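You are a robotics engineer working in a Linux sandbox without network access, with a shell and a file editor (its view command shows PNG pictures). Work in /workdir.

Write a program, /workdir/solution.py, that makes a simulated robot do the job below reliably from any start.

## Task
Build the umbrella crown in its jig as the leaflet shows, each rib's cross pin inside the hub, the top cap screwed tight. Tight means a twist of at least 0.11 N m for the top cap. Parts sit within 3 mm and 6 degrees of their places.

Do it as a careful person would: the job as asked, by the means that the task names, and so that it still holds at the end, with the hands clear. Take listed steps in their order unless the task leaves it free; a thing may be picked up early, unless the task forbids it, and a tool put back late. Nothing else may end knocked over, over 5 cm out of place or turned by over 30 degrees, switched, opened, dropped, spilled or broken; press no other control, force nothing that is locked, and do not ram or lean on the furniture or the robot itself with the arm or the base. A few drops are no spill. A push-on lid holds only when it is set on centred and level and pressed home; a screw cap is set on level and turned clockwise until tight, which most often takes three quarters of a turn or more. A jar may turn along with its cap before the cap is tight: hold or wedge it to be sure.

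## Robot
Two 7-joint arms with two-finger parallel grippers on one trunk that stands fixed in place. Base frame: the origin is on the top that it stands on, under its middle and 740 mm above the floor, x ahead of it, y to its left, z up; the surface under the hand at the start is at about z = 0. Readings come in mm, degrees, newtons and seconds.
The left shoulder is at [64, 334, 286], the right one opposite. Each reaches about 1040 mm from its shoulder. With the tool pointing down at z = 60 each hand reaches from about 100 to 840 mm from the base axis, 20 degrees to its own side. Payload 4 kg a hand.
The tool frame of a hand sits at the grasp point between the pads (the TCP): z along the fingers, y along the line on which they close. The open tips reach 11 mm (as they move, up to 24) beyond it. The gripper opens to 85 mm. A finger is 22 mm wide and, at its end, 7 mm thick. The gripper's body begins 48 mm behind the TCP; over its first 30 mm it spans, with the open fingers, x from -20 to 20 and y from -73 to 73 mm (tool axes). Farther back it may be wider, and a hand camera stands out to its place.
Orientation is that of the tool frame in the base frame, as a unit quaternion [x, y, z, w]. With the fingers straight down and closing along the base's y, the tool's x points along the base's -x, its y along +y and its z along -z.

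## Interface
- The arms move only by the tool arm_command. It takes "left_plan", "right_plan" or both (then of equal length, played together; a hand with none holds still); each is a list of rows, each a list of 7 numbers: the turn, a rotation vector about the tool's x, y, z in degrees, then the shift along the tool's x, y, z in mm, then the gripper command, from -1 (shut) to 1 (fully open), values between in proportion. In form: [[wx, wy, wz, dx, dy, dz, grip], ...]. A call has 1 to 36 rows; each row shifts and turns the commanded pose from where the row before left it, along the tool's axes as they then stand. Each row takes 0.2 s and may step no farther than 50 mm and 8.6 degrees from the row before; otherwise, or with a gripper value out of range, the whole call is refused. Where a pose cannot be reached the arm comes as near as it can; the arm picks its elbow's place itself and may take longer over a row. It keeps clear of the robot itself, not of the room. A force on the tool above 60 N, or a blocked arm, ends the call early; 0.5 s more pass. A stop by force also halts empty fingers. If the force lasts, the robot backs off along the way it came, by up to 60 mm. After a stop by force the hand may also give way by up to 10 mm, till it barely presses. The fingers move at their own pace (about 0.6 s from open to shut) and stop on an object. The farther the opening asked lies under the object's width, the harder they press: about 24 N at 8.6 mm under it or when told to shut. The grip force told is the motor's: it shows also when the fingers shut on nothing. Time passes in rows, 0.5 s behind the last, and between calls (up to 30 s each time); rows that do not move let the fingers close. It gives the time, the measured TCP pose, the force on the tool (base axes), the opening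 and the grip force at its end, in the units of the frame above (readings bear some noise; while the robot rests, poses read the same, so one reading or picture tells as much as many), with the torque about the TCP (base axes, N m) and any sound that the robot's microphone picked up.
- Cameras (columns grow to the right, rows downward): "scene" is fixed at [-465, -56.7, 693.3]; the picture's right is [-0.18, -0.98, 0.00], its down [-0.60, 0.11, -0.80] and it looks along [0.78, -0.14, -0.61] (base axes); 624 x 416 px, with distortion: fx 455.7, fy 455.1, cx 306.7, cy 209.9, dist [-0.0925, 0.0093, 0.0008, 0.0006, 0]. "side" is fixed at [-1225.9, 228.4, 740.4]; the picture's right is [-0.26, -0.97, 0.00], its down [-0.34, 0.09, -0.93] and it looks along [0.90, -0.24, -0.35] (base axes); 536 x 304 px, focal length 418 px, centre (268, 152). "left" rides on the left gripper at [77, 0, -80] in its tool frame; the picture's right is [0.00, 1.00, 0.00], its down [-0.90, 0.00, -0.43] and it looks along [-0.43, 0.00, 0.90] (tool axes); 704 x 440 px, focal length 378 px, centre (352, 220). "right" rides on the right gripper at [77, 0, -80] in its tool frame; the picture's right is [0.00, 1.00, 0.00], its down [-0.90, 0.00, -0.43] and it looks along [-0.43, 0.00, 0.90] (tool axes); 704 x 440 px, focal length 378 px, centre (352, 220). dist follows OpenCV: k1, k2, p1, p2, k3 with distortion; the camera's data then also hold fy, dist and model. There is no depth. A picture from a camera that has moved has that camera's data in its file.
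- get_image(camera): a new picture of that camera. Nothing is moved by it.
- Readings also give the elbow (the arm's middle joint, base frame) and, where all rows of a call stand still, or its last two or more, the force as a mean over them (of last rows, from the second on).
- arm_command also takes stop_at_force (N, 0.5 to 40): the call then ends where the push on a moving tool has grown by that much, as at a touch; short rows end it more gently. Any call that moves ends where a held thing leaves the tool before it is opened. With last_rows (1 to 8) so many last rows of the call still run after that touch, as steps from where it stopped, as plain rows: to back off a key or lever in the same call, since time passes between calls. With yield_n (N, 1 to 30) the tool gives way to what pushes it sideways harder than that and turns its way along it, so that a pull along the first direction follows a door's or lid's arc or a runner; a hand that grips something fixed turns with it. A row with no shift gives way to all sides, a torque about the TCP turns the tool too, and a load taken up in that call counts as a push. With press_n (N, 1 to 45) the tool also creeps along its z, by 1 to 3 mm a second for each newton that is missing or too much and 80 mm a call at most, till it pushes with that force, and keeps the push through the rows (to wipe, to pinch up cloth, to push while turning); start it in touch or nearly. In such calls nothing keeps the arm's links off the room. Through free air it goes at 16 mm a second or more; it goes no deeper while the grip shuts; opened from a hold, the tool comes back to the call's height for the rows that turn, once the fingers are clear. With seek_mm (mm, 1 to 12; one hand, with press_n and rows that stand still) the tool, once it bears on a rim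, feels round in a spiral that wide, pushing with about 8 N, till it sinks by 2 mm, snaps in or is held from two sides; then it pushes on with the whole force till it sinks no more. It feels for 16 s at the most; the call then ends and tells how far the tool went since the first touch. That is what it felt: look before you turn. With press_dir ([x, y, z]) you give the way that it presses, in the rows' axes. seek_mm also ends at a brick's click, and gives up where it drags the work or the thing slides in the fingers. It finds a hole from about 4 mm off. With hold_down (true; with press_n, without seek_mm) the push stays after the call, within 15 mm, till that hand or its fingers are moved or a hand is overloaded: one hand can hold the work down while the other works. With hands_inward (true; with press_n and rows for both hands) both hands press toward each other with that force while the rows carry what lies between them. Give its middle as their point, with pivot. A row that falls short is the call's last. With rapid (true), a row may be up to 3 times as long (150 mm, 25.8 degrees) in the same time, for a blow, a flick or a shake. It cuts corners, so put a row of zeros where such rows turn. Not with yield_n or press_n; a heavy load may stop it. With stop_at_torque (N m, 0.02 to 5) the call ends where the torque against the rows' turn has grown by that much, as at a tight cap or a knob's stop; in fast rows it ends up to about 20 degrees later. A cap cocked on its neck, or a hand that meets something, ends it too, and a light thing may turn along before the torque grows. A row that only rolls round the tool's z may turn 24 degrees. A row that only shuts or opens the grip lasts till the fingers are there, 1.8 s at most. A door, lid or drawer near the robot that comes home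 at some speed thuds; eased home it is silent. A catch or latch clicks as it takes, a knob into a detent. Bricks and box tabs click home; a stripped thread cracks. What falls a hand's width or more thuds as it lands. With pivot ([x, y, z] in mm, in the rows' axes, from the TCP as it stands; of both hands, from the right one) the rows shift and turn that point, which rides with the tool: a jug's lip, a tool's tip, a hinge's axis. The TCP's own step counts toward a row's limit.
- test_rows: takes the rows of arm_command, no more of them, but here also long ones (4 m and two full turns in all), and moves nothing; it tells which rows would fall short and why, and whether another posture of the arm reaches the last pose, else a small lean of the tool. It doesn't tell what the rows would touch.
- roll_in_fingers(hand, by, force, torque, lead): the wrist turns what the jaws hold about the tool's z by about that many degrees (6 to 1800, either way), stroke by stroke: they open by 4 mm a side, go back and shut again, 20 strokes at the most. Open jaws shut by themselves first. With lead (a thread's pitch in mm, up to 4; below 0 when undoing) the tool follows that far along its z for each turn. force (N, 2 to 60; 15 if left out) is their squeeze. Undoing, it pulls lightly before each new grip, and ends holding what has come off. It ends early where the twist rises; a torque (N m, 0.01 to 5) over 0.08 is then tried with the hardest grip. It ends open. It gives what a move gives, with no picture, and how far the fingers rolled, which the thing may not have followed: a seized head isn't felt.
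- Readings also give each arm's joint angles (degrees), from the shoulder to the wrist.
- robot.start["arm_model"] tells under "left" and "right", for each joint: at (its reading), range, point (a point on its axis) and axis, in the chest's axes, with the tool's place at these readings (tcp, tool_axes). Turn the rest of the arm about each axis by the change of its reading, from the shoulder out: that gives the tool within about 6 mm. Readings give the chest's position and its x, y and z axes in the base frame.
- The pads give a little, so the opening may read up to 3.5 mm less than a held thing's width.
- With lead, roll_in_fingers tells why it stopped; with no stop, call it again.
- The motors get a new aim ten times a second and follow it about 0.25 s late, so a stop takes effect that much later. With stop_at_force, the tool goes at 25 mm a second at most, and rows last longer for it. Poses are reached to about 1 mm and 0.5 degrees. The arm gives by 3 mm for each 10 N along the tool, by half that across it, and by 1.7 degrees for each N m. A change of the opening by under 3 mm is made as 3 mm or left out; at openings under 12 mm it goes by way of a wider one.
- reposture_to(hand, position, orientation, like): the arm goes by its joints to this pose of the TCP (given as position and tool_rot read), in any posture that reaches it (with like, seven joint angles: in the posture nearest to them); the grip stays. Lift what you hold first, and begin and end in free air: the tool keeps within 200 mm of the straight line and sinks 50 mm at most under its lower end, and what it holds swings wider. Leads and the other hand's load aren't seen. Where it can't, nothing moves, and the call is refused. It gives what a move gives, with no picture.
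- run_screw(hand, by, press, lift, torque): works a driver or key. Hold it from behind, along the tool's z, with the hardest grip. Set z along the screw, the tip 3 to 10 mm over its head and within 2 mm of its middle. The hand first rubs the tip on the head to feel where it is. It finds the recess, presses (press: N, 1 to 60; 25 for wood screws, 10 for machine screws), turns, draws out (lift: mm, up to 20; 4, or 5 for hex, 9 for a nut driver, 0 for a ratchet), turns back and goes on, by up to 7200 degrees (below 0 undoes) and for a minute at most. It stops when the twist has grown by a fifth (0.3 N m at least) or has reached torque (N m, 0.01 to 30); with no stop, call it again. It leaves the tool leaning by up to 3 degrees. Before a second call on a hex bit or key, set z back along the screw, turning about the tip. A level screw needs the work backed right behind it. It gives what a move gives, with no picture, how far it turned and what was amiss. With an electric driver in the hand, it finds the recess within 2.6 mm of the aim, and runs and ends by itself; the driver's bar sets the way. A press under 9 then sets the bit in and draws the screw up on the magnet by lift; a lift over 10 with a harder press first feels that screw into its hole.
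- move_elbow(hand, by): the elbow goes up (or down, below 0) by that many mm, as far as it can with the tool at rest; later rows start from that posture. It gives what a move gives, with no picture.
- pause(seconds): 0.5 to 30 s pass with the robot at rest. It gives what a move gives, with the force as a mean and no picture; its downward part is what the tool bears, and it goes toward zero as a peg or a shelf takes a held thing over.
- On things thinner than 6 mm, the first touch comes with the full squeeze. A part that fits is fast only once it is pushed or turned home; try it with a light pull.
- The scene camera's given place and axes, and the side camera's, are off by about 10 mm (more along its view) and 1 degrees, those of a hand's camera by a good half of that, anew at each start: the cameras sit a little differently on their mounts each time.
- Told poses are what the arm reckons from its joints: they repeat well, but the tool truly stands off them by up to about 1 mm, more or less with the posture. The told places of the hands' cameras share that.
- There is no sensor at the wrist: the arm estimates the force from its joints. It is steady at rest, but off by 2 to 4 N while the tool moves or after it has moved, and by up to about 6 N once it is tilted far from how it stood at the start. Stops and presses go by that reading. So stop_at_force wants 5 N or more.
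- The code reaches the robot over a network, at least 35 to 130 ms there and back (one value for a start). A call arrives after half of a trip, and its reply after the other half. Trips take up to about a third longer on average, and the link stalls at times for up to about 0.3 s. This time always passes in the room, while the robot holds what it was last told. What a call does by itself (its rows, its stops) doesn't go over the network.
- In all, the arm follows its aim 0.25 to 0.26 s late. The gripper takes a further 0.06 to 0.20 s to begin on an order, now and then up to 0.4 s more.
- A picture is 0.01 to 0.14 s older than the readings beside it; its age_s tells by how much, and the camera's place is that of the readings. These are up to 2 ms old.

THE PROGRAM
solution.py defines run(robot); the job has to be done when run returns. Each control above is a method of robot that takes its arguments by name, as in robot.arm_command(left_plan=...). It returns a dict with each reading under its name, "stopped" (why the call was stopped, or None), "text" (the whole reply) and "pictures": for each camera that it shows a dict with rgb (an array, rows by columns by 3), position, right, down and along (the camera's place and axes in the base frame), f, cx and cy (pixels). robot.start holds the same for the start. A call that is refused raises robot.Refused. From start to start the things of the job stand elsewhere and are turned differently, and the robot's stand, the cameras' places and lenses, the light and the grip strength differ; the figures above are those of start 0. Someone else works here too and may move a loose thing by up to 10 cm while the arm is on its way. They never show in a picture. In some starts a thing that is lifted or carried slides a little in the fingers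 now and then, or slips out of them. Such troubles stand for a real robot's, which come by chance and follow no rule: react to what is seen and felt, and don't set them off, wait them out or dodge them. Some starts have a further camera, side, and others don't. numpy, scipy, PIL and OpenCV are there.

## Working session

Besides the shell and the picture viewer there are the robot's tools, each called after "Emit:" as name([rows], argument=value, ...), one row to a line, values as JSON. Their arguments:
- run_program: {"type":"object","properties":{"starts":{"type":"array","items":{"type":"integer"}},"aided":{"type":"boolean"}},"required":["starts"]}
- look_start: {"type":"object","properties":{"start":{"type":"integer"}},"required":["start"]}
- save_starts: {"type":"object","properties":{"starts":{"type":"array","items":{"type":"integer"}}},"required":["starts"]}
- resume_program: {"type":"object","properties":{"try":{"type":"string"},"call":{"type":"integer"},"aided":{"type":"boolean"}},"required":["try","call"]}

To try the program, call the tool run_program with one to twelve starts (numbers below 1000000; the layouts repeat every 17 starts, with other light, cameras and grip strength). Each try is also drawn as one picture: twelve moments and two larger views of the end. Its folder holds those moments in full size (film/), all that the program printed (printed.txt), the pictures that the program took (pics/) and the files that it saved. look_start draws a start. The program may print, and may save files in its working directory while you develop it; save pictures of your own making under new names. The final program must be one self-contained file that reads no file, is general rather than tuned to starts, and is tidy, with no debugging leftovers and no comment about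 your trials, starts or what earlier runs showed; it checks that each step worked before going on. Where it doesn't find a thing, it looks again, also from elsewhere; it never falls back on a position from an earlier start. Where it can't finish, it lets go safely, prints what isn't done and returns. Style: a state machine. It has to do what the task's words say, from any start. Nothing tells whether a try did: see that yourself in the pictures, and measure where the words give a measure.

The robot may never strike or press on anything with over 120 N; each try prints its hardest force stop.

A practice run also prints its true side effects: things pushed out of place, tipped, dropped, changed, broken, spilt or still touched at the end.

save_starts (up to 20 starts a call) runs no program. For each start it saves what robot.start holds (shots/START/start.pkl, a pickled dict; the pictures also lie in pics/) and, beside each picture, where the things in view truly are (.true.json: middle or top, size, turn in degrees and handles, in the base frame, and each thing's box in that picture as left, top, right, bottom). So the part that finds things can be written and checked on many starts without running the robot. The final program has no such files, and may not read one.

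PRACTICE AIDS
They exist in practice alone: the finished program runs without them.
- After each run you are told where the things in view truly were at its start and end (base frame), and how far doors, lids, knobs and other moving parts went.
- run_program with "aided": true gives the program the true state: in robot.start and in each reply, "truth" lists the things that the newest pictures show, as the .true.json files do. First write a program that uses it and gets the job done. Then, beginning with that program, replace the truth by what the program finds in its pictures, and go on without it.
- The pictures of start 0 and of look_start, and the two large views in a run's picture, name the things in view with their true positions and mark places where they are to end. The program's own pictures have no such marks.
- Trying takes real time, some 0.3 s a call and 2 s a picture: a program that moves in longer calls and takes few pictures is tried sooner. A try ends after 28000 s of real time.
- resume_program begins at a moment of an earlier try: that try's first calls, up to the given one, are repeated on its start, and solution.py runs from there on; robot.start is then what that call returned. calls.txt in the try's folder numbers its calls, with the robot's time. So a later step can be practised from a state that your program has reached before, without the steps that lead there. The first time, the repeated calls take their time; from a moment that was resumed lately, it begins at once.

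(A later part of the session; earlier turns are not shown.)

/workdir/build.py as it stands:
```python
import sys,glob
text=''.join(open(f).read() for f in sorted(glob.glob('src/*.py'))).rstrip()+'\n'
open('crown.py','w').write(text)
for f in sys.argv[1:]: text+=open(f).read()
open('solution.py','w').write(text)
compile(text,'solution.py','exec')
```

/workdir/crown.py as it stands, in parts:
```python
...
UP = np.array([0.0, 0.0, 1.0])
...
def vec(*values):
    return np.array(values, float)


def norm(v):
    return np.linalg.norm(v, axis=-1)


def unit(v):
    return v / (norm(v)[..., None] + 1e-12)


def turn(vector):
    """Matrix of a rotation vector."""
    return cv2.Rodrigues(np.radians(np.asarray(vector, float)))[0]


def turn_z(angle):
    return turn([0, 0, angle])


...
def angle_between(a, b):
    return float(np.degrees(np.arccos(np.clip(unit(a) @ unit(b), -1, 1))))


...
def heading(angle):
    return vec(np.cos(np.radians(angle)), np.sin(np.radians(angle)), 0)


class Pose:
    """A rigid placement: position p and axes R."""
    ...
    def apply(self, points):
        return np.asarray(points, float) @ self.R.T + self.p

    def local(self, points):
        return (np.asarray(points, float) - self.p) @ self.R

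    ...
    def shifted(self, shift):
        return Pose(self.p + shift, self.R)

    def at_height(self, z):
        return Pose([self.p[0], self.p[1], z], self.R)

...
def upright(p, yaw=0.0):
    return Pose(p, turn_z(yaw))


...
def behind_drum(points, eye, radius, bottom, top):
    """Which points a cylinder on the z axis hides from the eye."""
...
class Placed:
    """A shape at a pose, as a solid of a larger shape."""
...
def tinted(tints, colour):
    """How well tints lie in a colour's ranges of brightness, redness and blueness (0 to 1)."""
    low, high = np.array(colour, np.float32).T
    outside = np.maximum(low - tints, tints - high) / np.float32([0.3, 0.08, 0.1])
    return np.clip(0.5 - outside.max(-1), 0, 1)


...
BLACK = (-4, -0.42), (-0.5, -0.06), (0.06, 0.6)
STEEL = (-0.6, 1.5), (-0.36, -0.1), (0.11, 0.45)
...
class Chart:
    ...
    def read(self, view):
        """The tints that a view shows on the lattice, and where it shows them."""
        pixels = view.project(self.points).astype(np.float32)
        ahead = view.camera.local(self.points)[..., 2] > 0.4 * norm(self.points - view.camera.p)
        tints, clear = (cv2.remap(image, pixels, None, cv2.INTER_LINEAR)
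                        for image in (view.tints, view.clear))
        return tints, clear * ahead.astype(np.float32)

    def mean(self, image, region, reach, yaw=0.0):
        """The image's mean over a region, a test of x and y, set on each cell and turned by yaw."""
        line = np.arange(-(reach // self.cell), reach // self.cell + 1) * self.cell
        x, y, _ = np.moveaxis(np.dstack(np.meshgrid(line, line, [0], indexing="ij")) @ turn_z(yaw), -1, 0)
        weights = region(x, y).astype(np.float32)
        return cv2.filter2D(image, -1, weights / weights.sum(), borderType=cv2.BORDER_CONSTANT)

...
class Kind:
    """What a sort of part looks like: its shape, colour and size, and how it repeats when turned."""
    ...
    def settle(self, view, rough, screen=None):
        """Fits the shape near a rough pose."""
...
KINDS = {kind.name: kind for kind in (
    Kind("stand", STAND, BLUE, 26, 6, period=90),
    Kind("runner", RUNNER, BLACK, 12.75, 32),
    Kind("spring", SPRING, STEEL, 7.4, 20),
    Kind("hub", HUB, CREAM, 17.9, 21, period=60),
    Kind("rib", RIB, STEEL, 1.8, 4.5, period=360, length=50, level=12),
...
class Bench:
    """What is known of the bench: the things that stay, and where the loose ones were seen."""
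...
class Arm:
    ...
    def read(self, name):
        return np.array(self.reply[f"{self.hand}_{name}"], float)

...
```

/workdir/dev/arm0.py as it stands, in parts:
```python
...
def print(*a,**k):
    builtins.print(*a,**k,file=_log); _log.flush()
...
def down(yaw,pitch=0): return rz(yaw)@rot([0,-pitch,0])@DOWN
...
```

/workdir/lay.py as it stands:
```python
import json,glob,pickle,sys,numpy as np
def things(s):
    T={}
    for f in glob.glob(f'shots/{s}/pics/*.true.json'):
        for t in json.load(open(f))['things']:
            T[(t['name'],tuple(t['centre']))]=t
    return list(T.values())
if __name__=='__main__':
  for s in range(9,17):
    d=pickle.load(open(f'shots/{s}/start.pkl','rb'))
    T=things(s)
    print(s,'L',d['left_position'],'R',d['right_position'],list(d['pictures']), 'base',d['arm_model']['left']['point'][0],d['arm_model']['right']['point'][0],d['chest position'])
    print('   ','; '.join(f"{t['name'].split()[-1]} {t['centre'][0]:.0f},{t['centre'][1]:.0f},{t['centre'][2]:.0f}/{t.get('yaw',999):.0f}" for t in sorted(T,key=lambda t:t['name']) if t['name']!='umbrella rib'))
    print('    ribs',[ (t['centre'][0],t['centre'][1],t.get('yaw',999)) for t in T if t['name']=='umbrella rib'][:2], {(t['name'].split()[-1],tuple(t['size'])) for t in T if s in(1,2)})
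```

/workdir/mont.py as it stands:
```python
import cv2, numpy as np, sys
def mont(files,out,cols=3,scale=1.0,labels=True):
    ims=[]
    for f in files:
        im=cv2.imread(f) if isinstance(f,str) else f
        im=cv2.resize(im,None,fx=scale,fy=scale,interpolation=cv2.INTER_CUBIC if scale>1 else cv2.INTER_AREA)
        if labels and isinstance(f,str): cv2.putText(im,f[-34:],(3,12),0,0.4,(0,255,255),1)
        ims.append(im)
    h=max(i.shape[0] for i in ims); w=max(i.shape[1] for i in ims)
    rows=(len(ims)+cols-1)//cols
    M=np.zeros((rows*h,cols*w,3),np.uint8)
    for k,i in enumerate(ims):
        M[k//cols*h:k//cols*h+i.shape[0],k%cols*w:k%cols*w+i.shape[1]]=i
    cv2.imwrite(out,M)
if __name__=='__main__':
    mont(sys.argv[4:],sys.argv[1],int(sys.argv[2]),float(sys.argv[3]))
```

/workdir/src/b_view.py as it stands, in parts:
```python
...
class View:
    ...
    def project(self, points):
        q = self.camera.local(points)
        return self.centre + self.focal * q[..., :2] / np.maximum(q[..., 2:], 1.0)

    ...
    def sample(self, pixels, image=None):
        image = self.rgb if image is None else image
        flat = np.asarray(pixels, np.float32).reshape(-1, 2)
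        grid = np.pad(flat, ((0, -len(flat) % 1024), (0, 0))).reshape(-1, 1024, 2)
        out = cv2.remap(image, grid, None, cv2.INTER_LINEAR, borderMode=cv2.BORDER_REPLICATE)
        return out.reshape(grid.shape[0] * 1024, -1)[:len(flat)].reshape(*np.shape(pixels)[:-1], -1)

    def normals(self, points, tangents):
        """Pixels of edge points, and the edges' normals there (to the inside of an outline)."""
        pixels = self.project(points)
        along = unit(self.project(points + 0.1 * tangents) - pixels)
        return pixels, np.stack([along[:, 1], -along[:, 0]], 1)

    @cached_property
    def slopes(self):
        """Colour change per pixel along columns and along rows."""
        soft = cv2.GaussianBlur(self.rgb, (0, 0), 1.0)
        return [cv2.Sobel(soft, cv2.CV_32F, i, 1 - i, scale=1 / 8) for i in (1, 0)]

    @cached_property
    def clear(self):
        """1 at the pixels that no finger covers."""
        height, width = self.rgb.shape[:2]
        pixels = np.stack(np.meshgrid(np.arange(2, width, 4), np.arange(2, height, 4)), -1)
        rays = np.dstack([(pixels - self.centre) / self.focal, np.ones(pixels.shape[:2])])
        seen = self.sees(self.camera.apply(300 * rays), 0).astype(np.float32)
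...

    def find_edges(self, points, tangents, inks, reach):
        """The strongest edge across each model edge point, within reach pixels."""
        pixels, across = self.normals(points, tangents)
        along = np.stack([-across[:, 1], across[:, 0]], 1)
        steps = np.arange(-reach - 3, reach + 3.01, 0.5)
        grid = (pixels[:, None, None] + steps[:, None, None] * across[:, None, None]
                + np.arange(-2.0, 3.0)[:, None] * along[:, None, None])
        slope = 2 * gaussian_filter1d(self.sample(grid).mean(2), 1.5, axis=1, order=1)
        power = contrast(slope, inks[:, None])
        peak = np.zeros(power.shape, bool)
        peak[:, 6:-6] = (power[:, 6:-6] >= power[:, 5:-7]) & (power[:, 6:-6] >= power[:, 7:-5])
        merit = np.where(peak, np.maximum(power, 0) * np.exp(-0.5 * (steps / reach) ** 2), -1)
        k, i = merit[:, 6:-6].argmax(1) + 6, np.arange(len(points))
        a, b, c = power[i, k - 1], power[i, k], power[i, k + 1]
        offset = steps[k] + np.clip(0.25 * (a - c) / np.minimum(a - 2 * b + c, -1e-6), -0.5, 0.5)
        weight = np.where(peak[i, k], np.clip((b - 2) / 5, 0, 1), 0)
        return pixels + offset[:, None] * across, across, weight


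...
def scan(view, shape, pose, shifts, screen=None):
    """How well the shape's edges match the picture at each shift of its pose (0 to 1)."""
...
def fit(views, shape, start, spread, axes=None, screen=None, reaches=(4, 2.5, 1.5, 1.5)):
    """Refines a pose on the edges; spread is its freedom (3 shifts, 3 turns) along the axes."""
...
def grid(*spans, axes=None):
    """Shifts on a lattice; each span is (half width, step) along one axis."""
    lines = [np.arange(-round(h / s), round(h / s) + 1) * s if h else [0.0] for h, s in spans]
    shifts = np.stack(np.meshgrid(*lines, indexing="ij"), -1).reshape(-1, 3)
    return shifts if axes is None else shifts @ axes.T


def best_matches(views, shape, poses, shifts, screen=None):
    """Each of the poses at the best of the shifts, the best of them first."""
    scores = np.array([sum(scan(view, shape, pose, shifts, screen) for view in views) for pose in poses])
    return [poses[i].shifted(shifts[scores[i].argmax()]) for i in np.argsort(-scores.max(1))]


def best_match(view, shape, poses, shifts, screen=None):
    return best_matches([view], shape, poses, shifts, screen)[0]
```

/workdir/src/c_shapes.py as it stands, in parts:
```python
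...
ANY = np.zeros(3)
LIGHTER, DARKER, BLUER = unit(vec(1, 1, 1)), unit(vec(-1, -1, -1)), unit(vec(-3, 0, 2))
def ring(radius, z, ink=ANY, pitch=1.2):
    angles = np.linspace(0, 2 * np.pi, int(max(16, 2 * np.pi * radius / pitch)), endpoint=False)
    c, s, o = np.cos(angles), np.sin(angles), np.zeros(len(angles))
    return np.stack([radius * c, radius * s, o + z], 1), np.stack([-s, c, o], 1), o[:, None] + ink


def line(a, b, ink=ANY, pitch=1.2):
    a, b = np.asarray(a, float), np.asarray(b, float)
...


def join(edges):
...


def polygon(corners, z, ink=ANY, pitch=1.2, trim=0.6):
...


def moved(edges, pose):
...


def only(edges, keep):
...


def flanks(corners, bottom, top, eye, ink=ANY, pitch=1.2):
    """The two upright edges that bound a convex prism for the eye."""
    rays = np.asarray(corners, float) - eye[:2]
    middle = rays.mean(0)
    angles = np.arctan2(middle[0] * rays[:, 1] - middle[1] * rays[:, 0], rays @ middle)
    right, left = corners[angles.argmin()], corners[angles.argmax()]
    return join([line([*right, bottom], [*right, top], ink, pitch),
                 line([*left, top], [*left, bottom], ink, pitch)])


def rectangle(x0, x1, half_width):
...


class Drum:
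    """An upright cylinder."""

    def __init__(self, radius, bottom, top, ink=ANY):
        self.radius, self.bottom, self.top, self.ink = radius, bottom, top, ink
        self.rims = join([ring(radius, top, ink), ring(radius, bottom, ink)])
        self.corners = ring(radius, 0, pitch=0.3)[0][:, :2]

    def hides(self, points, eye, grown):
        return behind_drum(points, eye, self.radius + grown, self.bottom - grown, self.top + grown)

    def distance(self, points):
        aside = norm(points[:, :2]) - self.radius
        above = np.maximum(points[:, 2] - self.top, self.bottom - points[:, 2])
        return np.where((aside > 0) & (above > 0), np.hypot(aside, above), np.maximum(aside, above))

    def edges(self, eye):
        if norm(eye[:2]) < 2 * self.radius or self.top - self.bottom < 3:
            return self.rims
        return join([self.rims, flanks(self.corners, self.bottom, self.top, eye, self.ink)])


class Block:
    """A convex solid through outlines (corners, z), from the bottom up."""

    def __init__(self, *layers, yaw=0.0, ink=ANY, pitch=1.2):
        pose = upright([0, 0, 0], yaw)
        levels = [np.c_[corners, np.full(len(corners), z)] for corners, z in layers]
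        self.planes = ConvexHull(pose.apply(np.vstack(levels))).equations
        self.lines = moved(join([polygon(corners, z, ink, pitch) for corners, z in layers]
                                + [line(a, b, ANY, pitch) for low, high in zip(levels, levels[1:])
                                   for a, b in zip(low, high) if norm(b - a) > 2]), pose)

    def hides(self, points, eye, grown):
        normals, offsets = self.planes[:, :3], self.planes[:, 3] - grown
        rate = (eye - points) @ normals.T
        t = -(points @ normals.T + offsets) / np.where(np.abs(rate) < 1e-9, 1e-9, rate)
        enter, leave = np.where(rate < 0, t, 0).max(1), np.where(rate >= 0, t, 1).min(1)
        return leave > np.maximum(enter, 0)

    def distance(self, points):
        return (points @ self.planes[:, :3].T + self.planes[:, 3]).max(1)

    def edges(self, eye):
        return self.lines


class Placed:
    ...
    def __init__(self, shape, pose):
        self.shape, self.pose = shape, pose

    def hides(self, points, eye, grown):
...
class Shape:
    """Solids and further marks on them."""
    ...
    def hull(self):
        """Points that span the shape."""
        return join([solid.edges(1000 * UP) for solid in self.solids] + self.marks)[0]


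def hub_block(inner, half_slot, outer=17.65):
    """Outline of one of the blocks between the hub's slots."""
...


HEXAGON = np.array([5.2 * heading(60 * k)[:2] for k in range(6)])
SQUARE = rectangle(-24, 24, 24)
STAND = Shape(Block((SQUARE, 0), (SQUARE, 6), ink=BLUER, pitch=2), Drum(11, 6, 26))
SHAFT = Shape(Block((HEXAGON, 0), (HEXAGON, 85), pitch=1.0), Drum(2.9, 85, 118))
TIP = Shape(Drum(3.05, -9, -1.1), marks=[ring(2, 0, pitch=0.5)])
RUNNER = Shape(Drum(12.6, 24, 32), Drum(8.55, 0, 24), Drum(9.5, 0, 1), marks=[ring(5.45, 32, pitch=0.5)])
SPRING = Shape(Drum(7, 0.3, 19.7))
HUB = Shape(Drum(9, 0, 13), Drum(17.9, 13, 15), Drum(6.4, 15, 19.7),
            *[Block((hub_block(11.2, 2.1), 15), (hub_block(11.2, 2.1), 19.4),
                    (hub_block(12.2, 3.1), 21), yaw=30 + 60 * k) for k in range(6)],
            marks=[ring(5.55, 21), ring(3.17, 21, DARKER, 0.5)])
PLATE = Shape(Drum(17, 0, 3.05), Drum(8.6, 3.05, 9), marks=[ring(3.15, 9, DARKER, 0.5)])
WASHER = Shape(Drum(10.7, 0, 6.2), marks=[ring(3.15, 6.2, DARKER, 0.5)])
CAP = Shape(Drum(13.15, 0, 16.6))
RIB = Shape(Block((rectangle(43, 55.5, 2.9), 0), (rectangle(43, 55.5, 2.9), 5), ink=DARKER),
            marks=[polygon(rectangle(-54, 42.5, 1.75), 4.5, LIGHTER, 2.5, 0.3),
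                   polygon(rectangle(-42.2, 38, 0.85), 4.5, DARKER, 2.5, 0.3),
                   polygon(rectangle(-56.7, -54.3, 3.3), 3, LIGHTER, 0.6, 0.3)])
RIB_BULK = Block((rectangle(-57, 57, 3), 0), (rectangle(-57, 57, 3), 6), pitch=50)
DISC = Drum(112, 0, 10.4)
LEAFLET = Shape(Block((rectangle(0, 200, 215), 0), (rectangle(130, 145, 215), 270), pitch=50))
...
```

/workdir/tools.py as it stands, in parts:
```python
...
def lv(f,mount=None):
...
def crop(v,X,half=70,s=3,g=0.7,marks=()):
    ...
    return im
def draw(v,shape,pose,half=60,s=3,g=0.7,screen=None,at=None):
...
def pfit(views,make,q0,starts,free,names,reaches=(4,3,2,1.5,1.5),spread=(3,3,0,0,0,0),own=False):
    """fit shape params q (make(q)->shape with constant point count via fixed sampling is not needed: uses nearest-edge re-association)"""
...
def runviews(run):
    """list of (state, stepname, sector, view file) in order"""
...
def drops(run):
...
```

View /workdir/v/a.png

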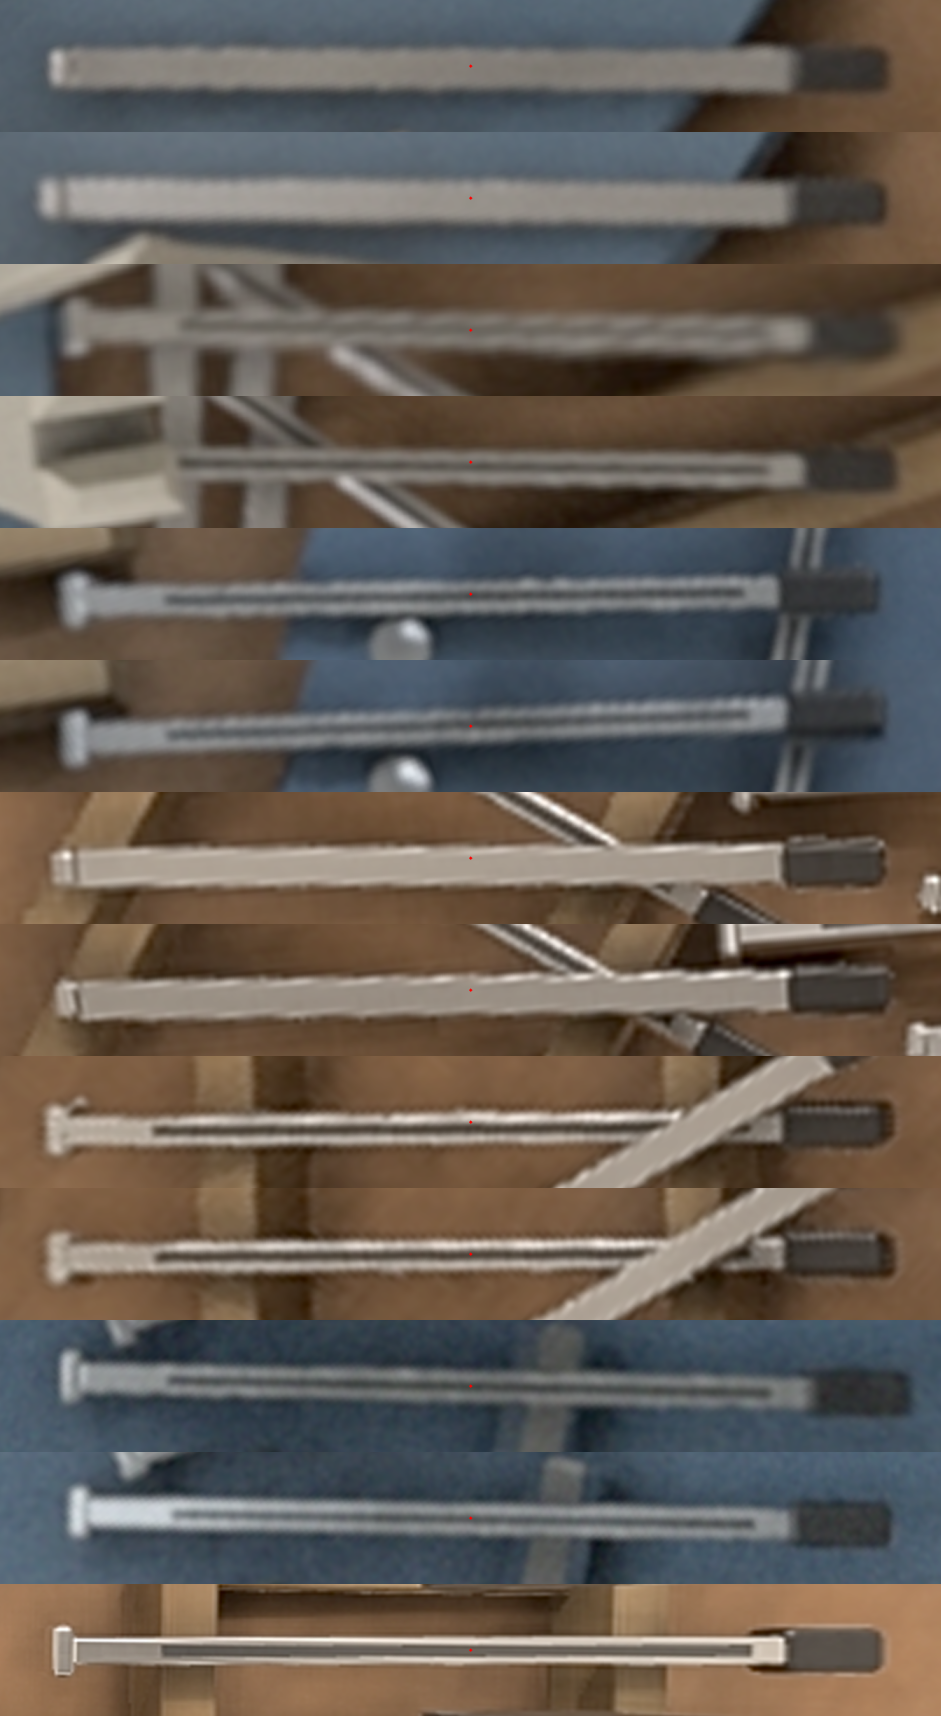

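```bash
cd /workdir
python3 - <<'E'
def sub(f,a,b,n=1):
    s=open(f).read(); assert a in s,(f,a); open(f,'w').write(s.replace(a,b,n))
f='src/c_shapes.py'
s=open(f).read()
a=s.index('class Block:'); b=s.index('    def hides(self, points, eye, grown):\n        normals')
s=s[:a]+'''class Dome(Drum):
    """Half an ellipsoid on a level."""

    def edges(self, eye):
        scale, centre = vec(self.radius, self.radius, self.top - self.bottom), self.bottom * UP
        sight = (eye - centre) / scale
        axes = np.linalg.svd(sight[None])[2][::-1].T
        points, tangents, inks = moved(ring(1, 0, pitch=1.2 / self.radius), Pose(sight / (sight @ sight), axes))
        return join([ring(self.radius, self.bottom),
                     only((centre + points * scale, unit(tangents * scale), inks), points[:, 2] > 0.5)])

    def hides(self, points, eye, grown):
        return behind_drum(points, eye, 0.7 * self.radius, self.bottom, (self.bottom + self.top) / 2)


class Block:
    """A convex solid through outlines (corners, z), from the bottom up."""

    def __init__(self, *layers, yaw=0.0, ink=ANY, pitch=1.2):
        pose = upright([0, 0, 0], yaw)
        levels = [np.c_[corners, np.full(len(corners), z)] for corners, z in layers]
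        self.planes = np.unique(ConvexHull(pose.apply(np.vstack(levels))).equations.round(5), axis=0)
        self.points = pose.apply(join([polygon(corners, z, ANY, pitch) for corners, z in layers]
                                      + [line(a, b, ANY, pitch) for low, high in zip(levels, levels[1:])
                                         for a, b in zip(low, high) if norm(b - a) > 2])[0])
        self.faces = np.argsort(-self.points @ self.planes[:, :3].T - self.planes[:, 3])[:, :2].T
        self.ink = ink

'''+s[b:]
s=s.replace('''    def edges(self, eye):
        return self.lines
''','''    def edges(self, eye):
        first, second = (self.planes[:, :3] @ eye + self.planes[:, 3] > 0)[self.faces]
        tangents = unit(np.cross(*self.planes[self.faces, :3])) * np.where(first, 1, -1)[:, None]
        return only((self.points, tangents, np.outer(first != second, self.ink)), first | second)
''')
s=s.replace('''        return join([solid.edges(1000 * UP) for solid in self.solids] + self.marks)[0]''',
'''        return np.vstack([solid.edges(side * 1000 * UP)[0] for solid in self.solids for side in (1, -1)])''')
s=s.replace('''def flanks(''','''def underneath(edges):
    """The same marks for a face that looks down."""
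    return edges[0], -edges[1], edges[2]


def flanks(''')
s=s.replace('''class Drum:''','''def bar(x0, x1, half_width, bottom, top, **options):
    return Block((rectangle(x0, x1, half_width), bottom), (rectangle(x0, x1, half_width), top), **options)


def bore(radius, bottom, top):
    """The two mouths of a hole along z."""
    return [ring(radius, top, DARKER, 0.5), underneath(ring(radius, bottom, DARKER, 0.5))]


class Drum:''',1)
a=s.index('HEXAGON ='); b=s.index('DISC =')
s=s[:a]+'''HEXAGON = np.array([5.2 * heading(60 * k)[:2] for k in range(6)])
SLOT = rectangle(-42.2, 38, 0.85)
STAND = Shape(bar(-24, 24, 24, 0, 6, ink=BLUER, pitch=2), Drum(11, 6, 26))
SHAFT = Shape(Block((HEXAGON, 0), (HEXAGON, 85), pitch=1.0), Drum(2.9, 85, 118))
TIP = Shape(Drum(3.05, -9, -1.1), marks=[ring(2, 0, pitch=0.5)])
RUNNER = Shape(Drum(12.6, 24, 32), Drum(8.55, 0, 24), Drum(9.5, 0, 1),
               marks=[ring(5.45, 32, pitch=0.5), ring(5.45, 0, pitch=0.5)])
SPRING = Shape(Drum(7, 0.3, 19.7))
HUB = Shape(Drum(9, 0, 13), Drum(17.9, 13, 15), Drum(6.4, 15, 19.7),
            *[Block((hub_block(11.2, 2.1), 15), (hub_block(11.2, 2.1), 19.4),
                    (hub_block(12.2, 3.1), 21), yaw=30 + 60 * k) for k in range(6)],
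            marks=[ring(5.55, 21), ring(3.17, 21, DARKER, 0.5), underneath(polygon(1.06 * HEXAGON, 0, DARKER))])
PLATE = Shape(Drum(17, 0, 3.05), Drum(8.6, 3.05, 9), marks=bore(3.15, 0, 9))
WASHER = Shape(Drum(10.8, 0, 5.9), marks=bore(3.05, 0, 5.9))
CAP = Shape(Drum(13.5, 0, 14.1), Dome(12.9, 14.6, 18), marks=[underneath(ring(3.3, 0, DARKER, 0.5))])
RIB = Shape(bar(-54, 43, 1.8, 0.3, 5.7, ink=LIGHTER, pitch=2.5), bar(43, 55.5, 2.9, 0.3, 5.7, ink=DARKER),
            bar(-56.7, -54.3, 3.3, 2, 4, ink=LIGHTER, pitch=0.6),
            marks=[polygon(SLOT, 5.7, DARKER, 2.5, 0.3), underneath(polygon(SLOT, 0.3, DARKER, 2.5, 0.3))])
'''+s[b:]
s=s.replace('DISC = Drum','RIB_BULK = bar(-57, 57, 3, 0, 6, pitch=50)\nDISC = Drum')
open(f,'w').write(s)
E
python3 build.py; cat > t1.py <<'E'
from tools import *
V=[];P=[]
for r,fs,p in (('runs/019_start12',(0,1,2),(325.6,422.3)),('runs/020_start12',(1,2),(325.6,422.3))):
    for i in fs:
        v=lv(f'{r}/v{i:03d}.pkl'); V.append(v); P.append(upright([*p,0]))
sh,PP=pfit(V,lambda q:Shape(Drum(q[0],0,q[1]),Dome(q[2],q[3],18)),[13.5,14.1,12.9,14.6],P,[0,1,2,3],['r','h','r2','h2'])
ims=[draw(v,sh,p,55,3,0.6) for v,p in list(zip(V,PP))[1:3]]
V=[];P=[]
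for r in ('runs/021_start6','runs/021_start13','runs/021_start15'):
  for st,n,sec,f in runviews(r):
    if n=='rib' and st in ('approach','grasp') and len(V)<24:
        v=lv(f)
        if v.tool.p[2]<75 and v.tool.tilt<2:
            f=KINDS['rib'].settle(v,v.tool.at_height(12)@Pose([0,0,0],np.diag([-1,1,-1.]))@Pose([12,0,0]))
            if f.support>0.35: V.append(v);P.append(f.pose)
print(len(V))
def rib(q):
    S=rectangle(q[8],q[9],q[10])
    return Shape(bar(q[0],q[1],q[2],6-q[3],q[3],ink=LIGHTER,pitch=2.5),bar(q[1],q[4],q[5],6-q[6],q[6],ink=DARKER),bar(q[7],q[0]-0.3,q[11],2,4,ink=LIGHTER,pitch=0.6),marks=[polygon(S,q[3],DARKER,2.5,.3)])
sh,PP=pfit(V,rib,[-54,43,1.8,5.7,55.5,2.9,5.7,-56.7,-42.2,38,.85,3.3],P,list(range(12)),'x0 x1 w top x2 tw ttop xp s0 s1 sw pw'.split(),spread=(3,3,0,0,0,2))
ims+=[draw(v,sh,p,55,3,0.6,at=p.apply([x,0,3])) for v,p in list(zip(V,PP))[2:4] for x in (-45,0,45)]
mont(ims,'v/a.png',4)
E
python3 t1.py | cut -c1-900
```

```text
{'r': 13.58, 'h': 13.82, 'r2': 12.91, 'h2': 14.79} [([324.8, 422.6, 0.0], 0.79), ([325.2, 422.4, 0.0], 0.77), ([325.4, 421.9, 0.0], 0.59), ([325.2, 422.4, 0.0], 0.77), ([325.0, 422.1, 0.0], 0.61)]
0
{'x0': -54.0, 'x1': 43.0, 'w': 1.8, 'top': 5.7, 'x2': 55.5, 'tw': 2.9, 'ttop': 5.7, 'xp': -56.7, 's0': -42.2, 's1': 38.0, 'sw': 0.85, 'pw': 3.3} []
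```

View /workdir/v/a.png

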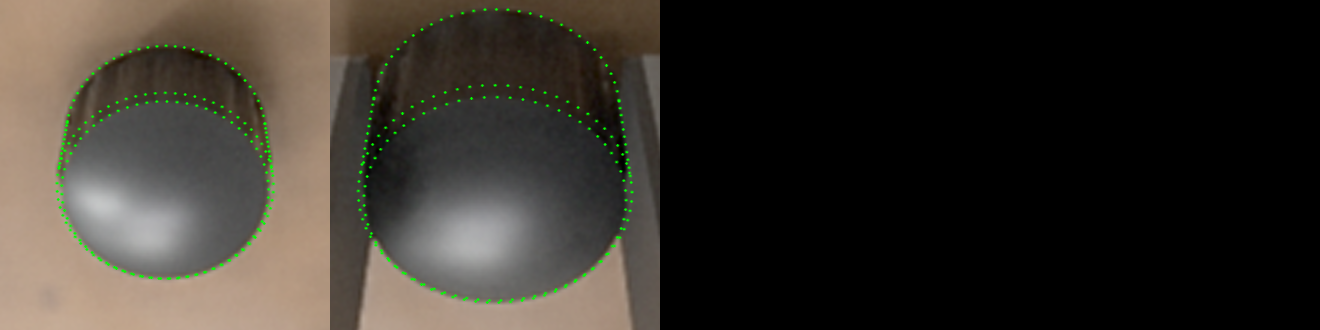

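```bash
cd /workdir && cat > t1.py <<'E'
from tools import *
V=[];P=[]
for r in ('runs/021_start6','runs/021_start13','runs/021_start15'):
  for st,n,sec,f in runviews(r):
    if n=='rib' and len(V)<24:
        v=lv(f)
        if v.tool.p[2]<75 and v.tool.tilt<2:
            f=KINDS['rib'].settle(v,v.tool.at_height(12)@Pose([0,0,0],np.diag([-1,1,-1.]))@Pose([12,0,0]))
            print(round(f.support,2),end=' ')
            if f.support>0.3: V.append(v);P.append(f.pose)
print(len(V))
def rib(q):
    S=rectangle(q[8],q[9],q[10])
    return Shape(bar(q[0],q[1],q[2],6-q[3],q[3],ink=LIGHTER,pitch=2.5),bar(q[1],q[4],q[5],6-q[6],q[6],ink=DARKER),bar(q[7],q[0]-0.3,q[11],2,4,ink=LIGHTER,pitch=0.6),marks=[polygon(S,q[3],DARKER,2.5,.3)])
sh,PP=pfit(V,rib,[-54,43,1.8,5.7,55.5,2.9,5.7,-56.7,-42.2,38,.85,3.3],P,list(range(12)),'x0 x1 w top x2 tw ttop xp s0 s1 sw pw'.split(),spread=(3,3,0,0,0,2))
ims=[draw(v,sh,p,55,3,0.6,at=p.apply([x,0,3])) for v,p in list(zip(V,PP))[2:4] for x in (-45,0,45)]
mont(ims,'v/a.png',3)
E
python3 t1.py | cut -c1-900
```

```text
0.94 0.68 0.91 0.83 0.92 0.71 0.93 0.8 0.91 0.76 0.87 0.79 0.88 0.75 0.85 0.73 0.87 0.76 0.89 0.7 0.9 0.75 0.89 0.75 24
{'x0': -53.91, 'x1': 44.3, 'w': 1.97, 'top': 3.22, 'x2': 57.37, 'tw': 2.89, 'ttop': 3.87, 'xp': -56.78, 's0': -41.99, 's1': 40.25, 'sw': 0.73, 'pw': 3.46} [([188.3, -96.4, 12.0], 0.95), ([188.5, -96.0, 12.0], 0.83), ([196.1, -67.4, 12.0], 0.98), ([196.4, -66.8, 12.0], 0.86), ([211.7, -9.7, 12.0], 0.98), ([212.1, -9.0, 12.0], 0.88), ([203.9, -38.5, 12.0], 0.98), ([204.1, -38.0, 12.0], 0.86), ([180.4, -125.4, 12.0], 0.99), ([180.9, -124.9, 12.0], 0.82), ([219.7, 19.1, 12.0], 0.92), ([219.6, 19.9, 12.0], 0.88), ([266.3, -97.0, 12.0], 0.96), ([266.6, -97.1, 12.0], 0.87), ([261.4, -67.1, 12.0], 0.92), ([260.9, -67.2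, 12.0], 0.74), ([271.1, -126.4, 12.0], 0.93), ([271.4, -126.2, 12.0], 0.9), ([276.0, -156.1, 12.0], 0.92), ([276.5, -155.9, 12.0], 0.79), ([280.6, -185.6, 12.0], 0.9), ([280.9, -185.8, 12.0], 0.8), ([284.9, -215.4, 12.0], 0.91), ([286.2, -215.1, 12.0], 0.89)]
```

View /workdir/v/a.png

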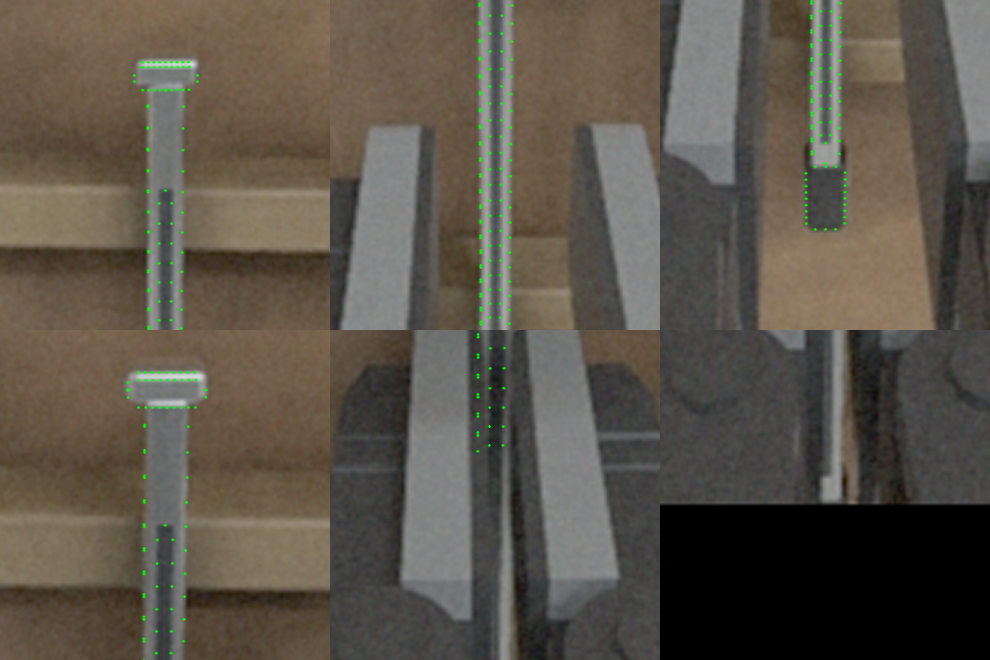

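```bash
cd /workdir && python3 - <<'E'
s=open('t1.py').read()
a=s.index('def rib(q)')
s=s[:a].replace("print(round(f.support,2),end=' ')","")+'''
def rib(q):
    S=rectangle(q[5],q[6],q[7])
    return Shape(bar(-54.5,q[0],q[1],0.1,5.9,ink=LIGHTER,pitch=2.5),bar(q[0],q[2],q[3],6-q[4],q[4],ink=DARKER),Placed(Shape(Drum(q[8],-q[9],q[9],LIGHTER)),Pose([-55.5,0,3],turn([90,0,0]))),marks=[polygon(S,5.9,DARKER,2.5,.3)])
sh,PP=pfit(V,rib,[42.3,1.9,55.5,2.9,5.3,-43,38,.75,1.45,3.4],P,[0,1,2,3,5,6,7,8,9],'x1 w x2 tw ttop s0 s1 sw pr pw'.split(),spread=(3,3,0,0,0,2))
print(np.mean([p.local(q.p) for p,q in zip(P,PP)],0))
'''
open('t1.py','w').write(s)
E
python3 t1.py | cut -c1-500
```

```text
24
{'x1': 42.2, 'w': 1.91, 'x2': 55.77, 'tw': 2.9, 'ttop': 5.3, 's0': -42.86, 's1': 37.62, 'sw': 0.72, 'pr': 1.27, 'pw': 3.38} [([188.0, -96.4, 12.0], 0.93), ([188.1, -96.0, 12.0], 0.74), ([195.7, -67.4, 12.0], 0.94), ([196.0, -66.9, 12.0], 0.79), ([211.4, -9.6, 12.0], 0.94), ([211.6, -9.1, 12.0], 0.75), ([203.6, -38.4, 12.0], 0.92), ([203.8, -38.0, 12.0], 0.73), ([180.2, -125.3, 12.0], 0.96), ([180.4, -124.9, 12.0], 0.76), ([219.2, 19.2, 12.0], 0.89), ([219.2, 19.9, 12.0], 0.75), ([266.0, -97.0, 1
[ 0.14  0.03 -0.  ]
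```

```bash
cd /workdir && python3 - <<'E'
def sub(f,a,b,n=1):
    s=open(f).read(); assert a in s,(f,a); open(f,'w').write(s.replace(a,b,n))
f='src/c_shapes.py'
s=open(f).read()
a=s.index('RIB = Shape('); b=s.index('RIB_BULK =')
s=s[:a]+'''RIB = Shape(bar(-54.5, 42.2, 1.9, 0.1, 5.9, ink=LIGHTER, pitch=2.5), bar(42.2, 55.8, 2.9, 0.7, 5.3, ink=DARKER),
            Placed(Shape(Drum(1.3, -3.4, 3.4)), Pose([-55.5, 0, 3], turn([90, 0, 0]))),
            marks=[polygon(SLOT, 5.9, DARKER, 2.5, 0.3), underneath(polygon(SLOT, 0.1, DARKER, 2.5, 0.3))])
'''+s[b:]
s=s.replace('rectangle(-42.2, 38, 0.85)','rectangle(-42.9, 37.6, 0.72)').replace('Drum(13.5, 0, 14.1), Dome(12.9, 14.6, 18)','Drum(13.55, 0, 13.9), Dome(12.9, 14.8, 18)')
s=s.replace('''    @cached_property
    def hull(self):
        """Points that span the shape."""
        return np.vstack([solid.edges(side * 1000 * UP)[0] for solid in self.solids for side in (1, -1)])
''','''    @cached_property
    def points(self):
        """Points that span the shape."""
        return np.vstack([solid.points for solid in self.solids])
''')
s=s.replace('''        self.corners = ring(radius, 0, pitch=0.3)[0][:, :2]
''','''        self.points, self.corners = self.rims[0], ring(radius, 0, pitch=0.3)[0][:, :2]
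''')
s=s.replace('''        self.shape, self.pose = shape, pose
''','''        self.shape, self.pose, self.points = shape, pose, pose.apply(shape.points)
''')
s=s.replace('''    """Half an ellipsoid on a level."""

''','''    """Half an ellipsoid on a level."""

    def __init__(self, radius, bottom, top):
        super().__init__(radius, bottom, top)
        self.points = np.vstack([ring(radius, bottom)[0], [top * UP]])

''')
s=s.replace("RIB_BULK = bar(-57, 57, 3, 0, 6, pitch=50)","RIB_BULK = Shape(bar(-57, 57, 3, 0, 6, pitch=3))")
open(f,'w').write(s)
f='src/b_view.py'
s=open(f).read()
a=s.index('def best_matches')
s=s[:a]+'''def best_matches(views, shape, poses, shifts, screen=None):
    """Each of the poses at the best of the shifts, the best of them first."""
    scores = np.zeros((len(poses), len(shifts)))
    for view in views:
        across = np.linalg.svd((poses[0].p - view.camera.p)[None])[2][1:]
        pixel = norm(poses[0].p - view.camera.p) / view.focal
        _, distinct, index = np.unique(np.round(shifts @ across.T / pixel) @ [1, 1e4],
                                       return_index=True, return_inverse=True)
        scores += np.array([scan(view, shape, pose, shifts[distinct], screen) for pose in poses])[:, index]
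    return [poses[i].shifted(shifts[scores[i].argmax()]) for i in np.argsort(-scores.max(1))]


def best_match(view, shape, poses, shifts, screen=None):
    return best_matches([view], shape, poses, shifts, screen)[0]


'''
s=s.replace('''    def find_edges(''','''    def covered(self, bodies):
        """1 at the pixels that convex bodies cover, each given by points that span it."""
        mask = np.zeros(self.rgb.shape[:2], np.uint8)
        for points in bodies:
            points = points[self.camera.local(points)[:, 2] > 20]
            if len(points):
                cv2.fillConvexPoly(mask, cv2.convexHull(np.int32(self.project(points).round())), 1)
        return cv2.dilate(mask, np.ones((5, 5)))

    def find_edges(''')
open(f,'w').write(s)
E
cat > loc.py <<'E'
from tools import *
from scipy.ndimage import uniform_filter, map_coordinates
GREY = (-4, 1.5), (-0.5, -0.08), (0.08, 0.55)

class Space:
    """How likely each cell of a block of space holds something of a colour, by all views."""

    def __init__(self, views, colour, bodies, middle, half, cell, top):
        line, self.cell = np.arange(-half, half + 0.1, cell), cell
        self.points = np.stack(np.meshgrid(middle[0] + line, middle[1] + line, np.arange(1, top, cell),
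                                           indexing="ij"), -1).astype(np.float32)
        votes, voters = 0, 0.7
        for view in views:
            open_ = view.clear * (1 - view.covered(bodies))
            image = np.dstack([open_ * (2.5 * tinted(view.tints, colour) - 1.5), open_]).astype(np.float32)
            seen = view.sample(view.project(self.points), np.pad(image[1:-1, 1:-1], ((1, 1), (1, 1), (0, 0))))
            votes, voters = votes + seen[..., 0], voters + seen[..., 1]
        self.filled = np.maximum(votes / voters, 0)

    def at(self, points):
        return map_coordinates(self.filled, np.moveaxis((points - self.points[0, 0, 0]) / self.cell, -1, 0), order=1)

    def lumps(self, radius):
        """Frames in the middles of the fullest places about that large."""
        size = int(1.4 * radius / self.cell) | 1
        mean = uniform_filter(self.filled, size, mode="constant")
        peaks = (mean > 0.15) & (mean == maximum_filter(mean, (2 * size, 2 * size, 3 * size)))
        return [Pose(p) for p in self.points[peaks][np.argsort(-mean[peaks])]]

    def rods(self, radius):
        """Frames in the middles of the likeliest thin rods as long as a rib, x along them."""
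        cloud, weights = self.points[self.filled > 0.4], self.filled[self.filled > 0.4]
        found, chance = [], np.random.default_rng(0)
        while len(cloud) > 30 and len(found) < 8:
            a, b = cloud[chance.integers(len(cloud), size=(2, 4000))]
            keep = (norm(b - a) > 25) & (norm(b - a) < 115)
            if not keep.any():
                break
            middles, ways = (a + b)[keep] / 2, unit(b - a)[keep]
            sides = unit(np.cross(UP + [1e-3, 0, 0], ways))[:, None] * (radius + 5)
            steps = np.arange(-104, 105, 2.0)
            lines = middles[:, None] + steps[:, None] * ways[:, None]
            thin = np.maximum(self.at(lines) - np.minimum(self.at(lines + sides), self.at(lines - sides)), 0)
            score = uniform_filter(thin, (1, 57), mode="constant")
            i, k = np.unravel_index(score.argmax(), score.shape)
            if score[i, k] < 0.15:
                break
            frame = Pose(lines[i, k], np.stack([ways[i], unit(sides[i, 0]), np.cross(ways[i], unit(sides[i, 0]))], 1))
            for _ in range(3):
                local = frame.local(cloud)
                near = (np.abs(local) < [60, radius + 2.5, 3 * radius + 5]).all(1)
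                (dy, dz), (y, z) = np.polyfit(local[near, 0], local[near, 1:], 1, w=weights[near])
                frame = frame @ Pose([0, y, z], turn(np.degrees([0, -dz, dy])))
            found.append(frame)
            cloud, weights = cloud[~near], weights[~near]
        return found

def attitudes(name):
    if name=='rib': return [turn_z(a+y)@turn([0,p,0])@turn([r,0,0]) for a in (0,180) for r in (0,90) for y in (-1,0,1) for p in (-3,0,3)]
    if name=='shaft': return [turn_z(a+y)@turn([0,90+p,0])@turn_z(r) for a in (0,180) for r in (0,30) for y in (-1.5,0,1.5) for p in (-3,0,3)]
    tilts=[(0,360),(20,45),(42,30),(64,20),(85,15)]
    if name not in('spring','washer'): tilts+=[(180-t,s) for t,s in tilts[:-1]]
    return [turn_z(a)@turn([0,t,0])@turn_z(s) for t,step in tilts for a in range(0,360,step) for s in ((0,15,30,45) if name=='hub' and t<1 else (0,))]
SH=Kind('shaft',SHAFT,STEEL,4.8,118,60,50)
def locate(views,kind,bench,bodies,middle,verbose=0):
    colour=GREY if kind.colour in (STEEL,BLACK) else kind.colour
    space=Space(views,colour,bodies,middle,150,2.0,136)
    seeds=space.rods(kind.radius) if kind.length else space.lumps(kind.radius)[:4]
    mid=UP*(3 if kind.name=='rib' else kind.height/2)
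    out=[]
    for seed in seeds:
        poses=[seed@Pose([0,0,0],R)@Pose(-mid) for R in attitudes(kind.name)]
        shifts=grid((14,1.2),(2,1),(4,2),axes=seed.R) if kind.length else grid((5,1),(5,1),(12,2))
        fits=[]
        for pose in best_matches(views,kind.shape,poses,shifts,bench.screen)[:4]:
            fits.append(fit(views,kind.shape,pose,[3,3,3,8,8,8 if kind.period else 0],pose.R,bench.screen,(4,3,2,1.5,1.5)))
        out.append((seed,max(fits,key=lambda f:f.support)))
    return out,mid
if __name__=='__main__':
  import time
  want=sys.argv[1].split(',')
  for s in map(int,sys.argv[2].split(',')):
    for i,d in enumerate(drops(f'runs/021_start{s}')):
        name=d['tag'].split()[-1]
        if name not in want or (name=='rib' and i%2): continue
        kind=SH if name=='shaft' else KINDS[name]
        bench=Bench(upright(*d['jig']),upright(*d['leaflet']),None,[vec(64,334,286),vec(64,-334,286)])
        bodies=[p.apply(x.points) for p,sh in bench.fixtures for x in getattr(sh,'solids',[sh])]
        t0=time.time(); out,mid=locate(d['views'],kind,bench,bodies,d['place'])
        T=[t for t in d['truth'] if t['name'].endswith(name)]
        print(s,i,name,f'{time.time()-t0:.0f}s','true',[(int(norm(t['centre']-d['place'])),t.get('tilt',0)) for t in T])
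        for seed,f in out:
            c=f.pose.apply(mid); t=min(T,key=lambda t:norm(t['centre']-c)) if T else None
            e=c-t['centre'] if t else c
            if f.support>0.3 or norm(e)<20: print('    ',f'sup {f.support:.2f} n{f.count}',('seed %s err %s tilt %.0f/%s'%((seed.p-t['centre']).round(),e.round(1),angle_between(f.pose.R[:,2],UP),t.get('tilt',0))) if norm(e)<30 else f'FALSE {c.round()}')
E
python3 build.py; python3 loc.py runner,spring,hub,plate,washer,cap 6,13 > v/o1 2>&1 & python3 loc.py runner,spring,hub,plate,washer,cap 14,15 > v/o2 2>&1; wait; cat v/o1 v/o2
```

```text
6 1 runner 16s true [(172, 82)]
     sup 0.36 n848 FALSE [280. 410.   2.]
     sup 0.32 n752 FALSE [286. 423.  20.]
     sup 0.70 n774 seed [-5. 10. 14.] err [ 1.2 -0.2  1.2] tilt 82/82
     sup 0.35 n612 FALSE [398. 431.  36.]
6 2 spring 8s true [(33, 0)]
     sup 0.37 n248 FALSE [477. 129.  17.]
     sup 0.40 n251 FALSE [475. 129.  18.]
     sup 0.38 n248 FALSE [477. 129.  16.]
     sup 0.38 n249 FALSE [477. 129.  17.]
6 3 hub 8s true [(96, 0)]
     sup 0.63 n1602 seed [ 2. -2.  7.] err [ 1.1 -0.2  2.1] tilt 1/0
6 10 plate 5s true [(22, 0)]
     sup 0.81 n661 seed [ 0. -1.  6.] err [ 0.9 -0.  -4.2] tilt 175/0
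6 11 washer 3s true [(6, 180)]
     sup 0.91 n507 seed [ 2. -1.  4.] err [0.3 0.3 0.4] tilt 5/180
6 12 cap 15s true [(25, 0)]
     sup 0.66 n754 seed [1. 1. 2.] err [ 0.8  0.7 -0.7] tilt 1/0
     sup 0.33 n436 FALSE [471. 137.  -3.]
     sup 0.41 n580 FALSE [296. 407.  23.]
13 1 runner 19s true [(27, 0)]
     sup 0.44 n697 FALSE [303. 252.  10.]
     sup 0.67 n754 seed [ 1. -1. 17.] err [ 0.3 -0.1  0.5] tilt 1/0
13 2 hub 7s true [(89, 59)]
     sup 0.59 n1630 seed [-3.  1.  1.] err [-0.1  0.1  2.2] tilt 59/59
13 9 plate 6s true [(79, 180)]
     sup 0.91 n574 seed [ 1. -3.  8.] err [ 0.  -0.   0.7] tilt 179/180
13 10 washer 3s true [(26, 0)]
     sup 0.91 n507 seed [ 0. -1.  4.] err [-0.   0.   0.6] tilt 5/0
14 1 runner 17s true [(62, 82)]
14 2 spring 9s true [(38, 90)]
     sup 0.41 n340 FALSE [271. 348.   5.]
     sup 0.34 n305 FALSE [269. 346.   5.]
     sup 0.33 n337 FALSE [269. 346.   4.]
     sup 0.33 n337 FALSE [269. 346.   4.]
14 3 hub 1s true [(335, 0)]
14 9 plate 5s true [(121, 180)]
     sup 0.83 n523 seed [0. 2. 2.] err [ 0.7  0.7 -0.1] tilt 180/180
14 10 cap 21s true [(194, 0)]
15 0 runner 18s true [(70, 82)]
     sup 0.35 n805 FALSE [298. 318.  12.]
     sup 0.70 n999 seed [-4.  0.  4.] err [-0.3 -0.1  1.9] tilt 85/82
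     sup 0.38 n616 FALSE [425. 391.   6.]
     sup 0.49 n619 FALSE [512. 274.  52.]
15 1 spring 8s true [(37, 0)]
     sup 0.43 n256 FALSE [296. 311.  39.]
     sup 0.43 n256 FALSE [297. 309.  42.]
     sup 0.60 n174 FALSE [413. 314.  20.]
     sup 0.38 n258 FALSE [278. 245.  13.]
15 2 hub 7s true [(40, 0)]
     sup 0.62 n2015 seed [ 3. -0.  5.] err [ 0.9 -0.   1.5] tilt 2/0
15 9 plate 2s true [(25, 0)]
     sup 0.83 n168 seed [ 5. -3.  8.] err [ -0.6   0.8 -10.2] tilt 175/0
15 10 washer 3s true [(16, 146)]
     sup 0.85 n475 seed [2. 1. 4.] err [ 0.6 -0.4  0.8] tilt 34/146
15 11 cap 17s true [(28, 0)]
     sup 0.67 n731 seed [0. 0. 4.] err [ 0.6 -0.2 -0.4] tilt 1/0
     sup 0.34 n742 FALSE [430. 314.  13.]
     sup 0.57 n267 FALSE [533. 272.   1.]
```

```bash
cd /workdir && cat > t1.py <<'E'
from loc import *
ims=[]
for s,tag in ((6,'spring'),(14,'spring'),(15,'spring'),(14,'runner')):
    for d in drops(f'runs/021_start{s}'):
        if d['tag']==tag:
            t=[t for t in d['truth'] if t['name'].endswith(tag)][0]
            bench=Bench(upright(*d['jig']),upright(*d['leaflet']),None,[vec(64,334,286),vec(64,-334,286)])
            bodies=[p.apply(x.points) for p,sh in bench.fixtures for x in getattr(sh,'solids',[sh])]
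            for v in d['views']:
                ims.append(crop(v,t['centre'],40,2,0.7))
                m=np.dstack([v.covered(bodies)*200,tinted(v.tints,GREY)*255,(1-v.clear)*255]); v.rgb=m[:,:,::-1].astype(np.float32)
                ims.append(crop(v,t['centre'],40,2,1))
mont(ims,'v/a.png',8)
E
python3 t1.py
```

```text
(no output)
```

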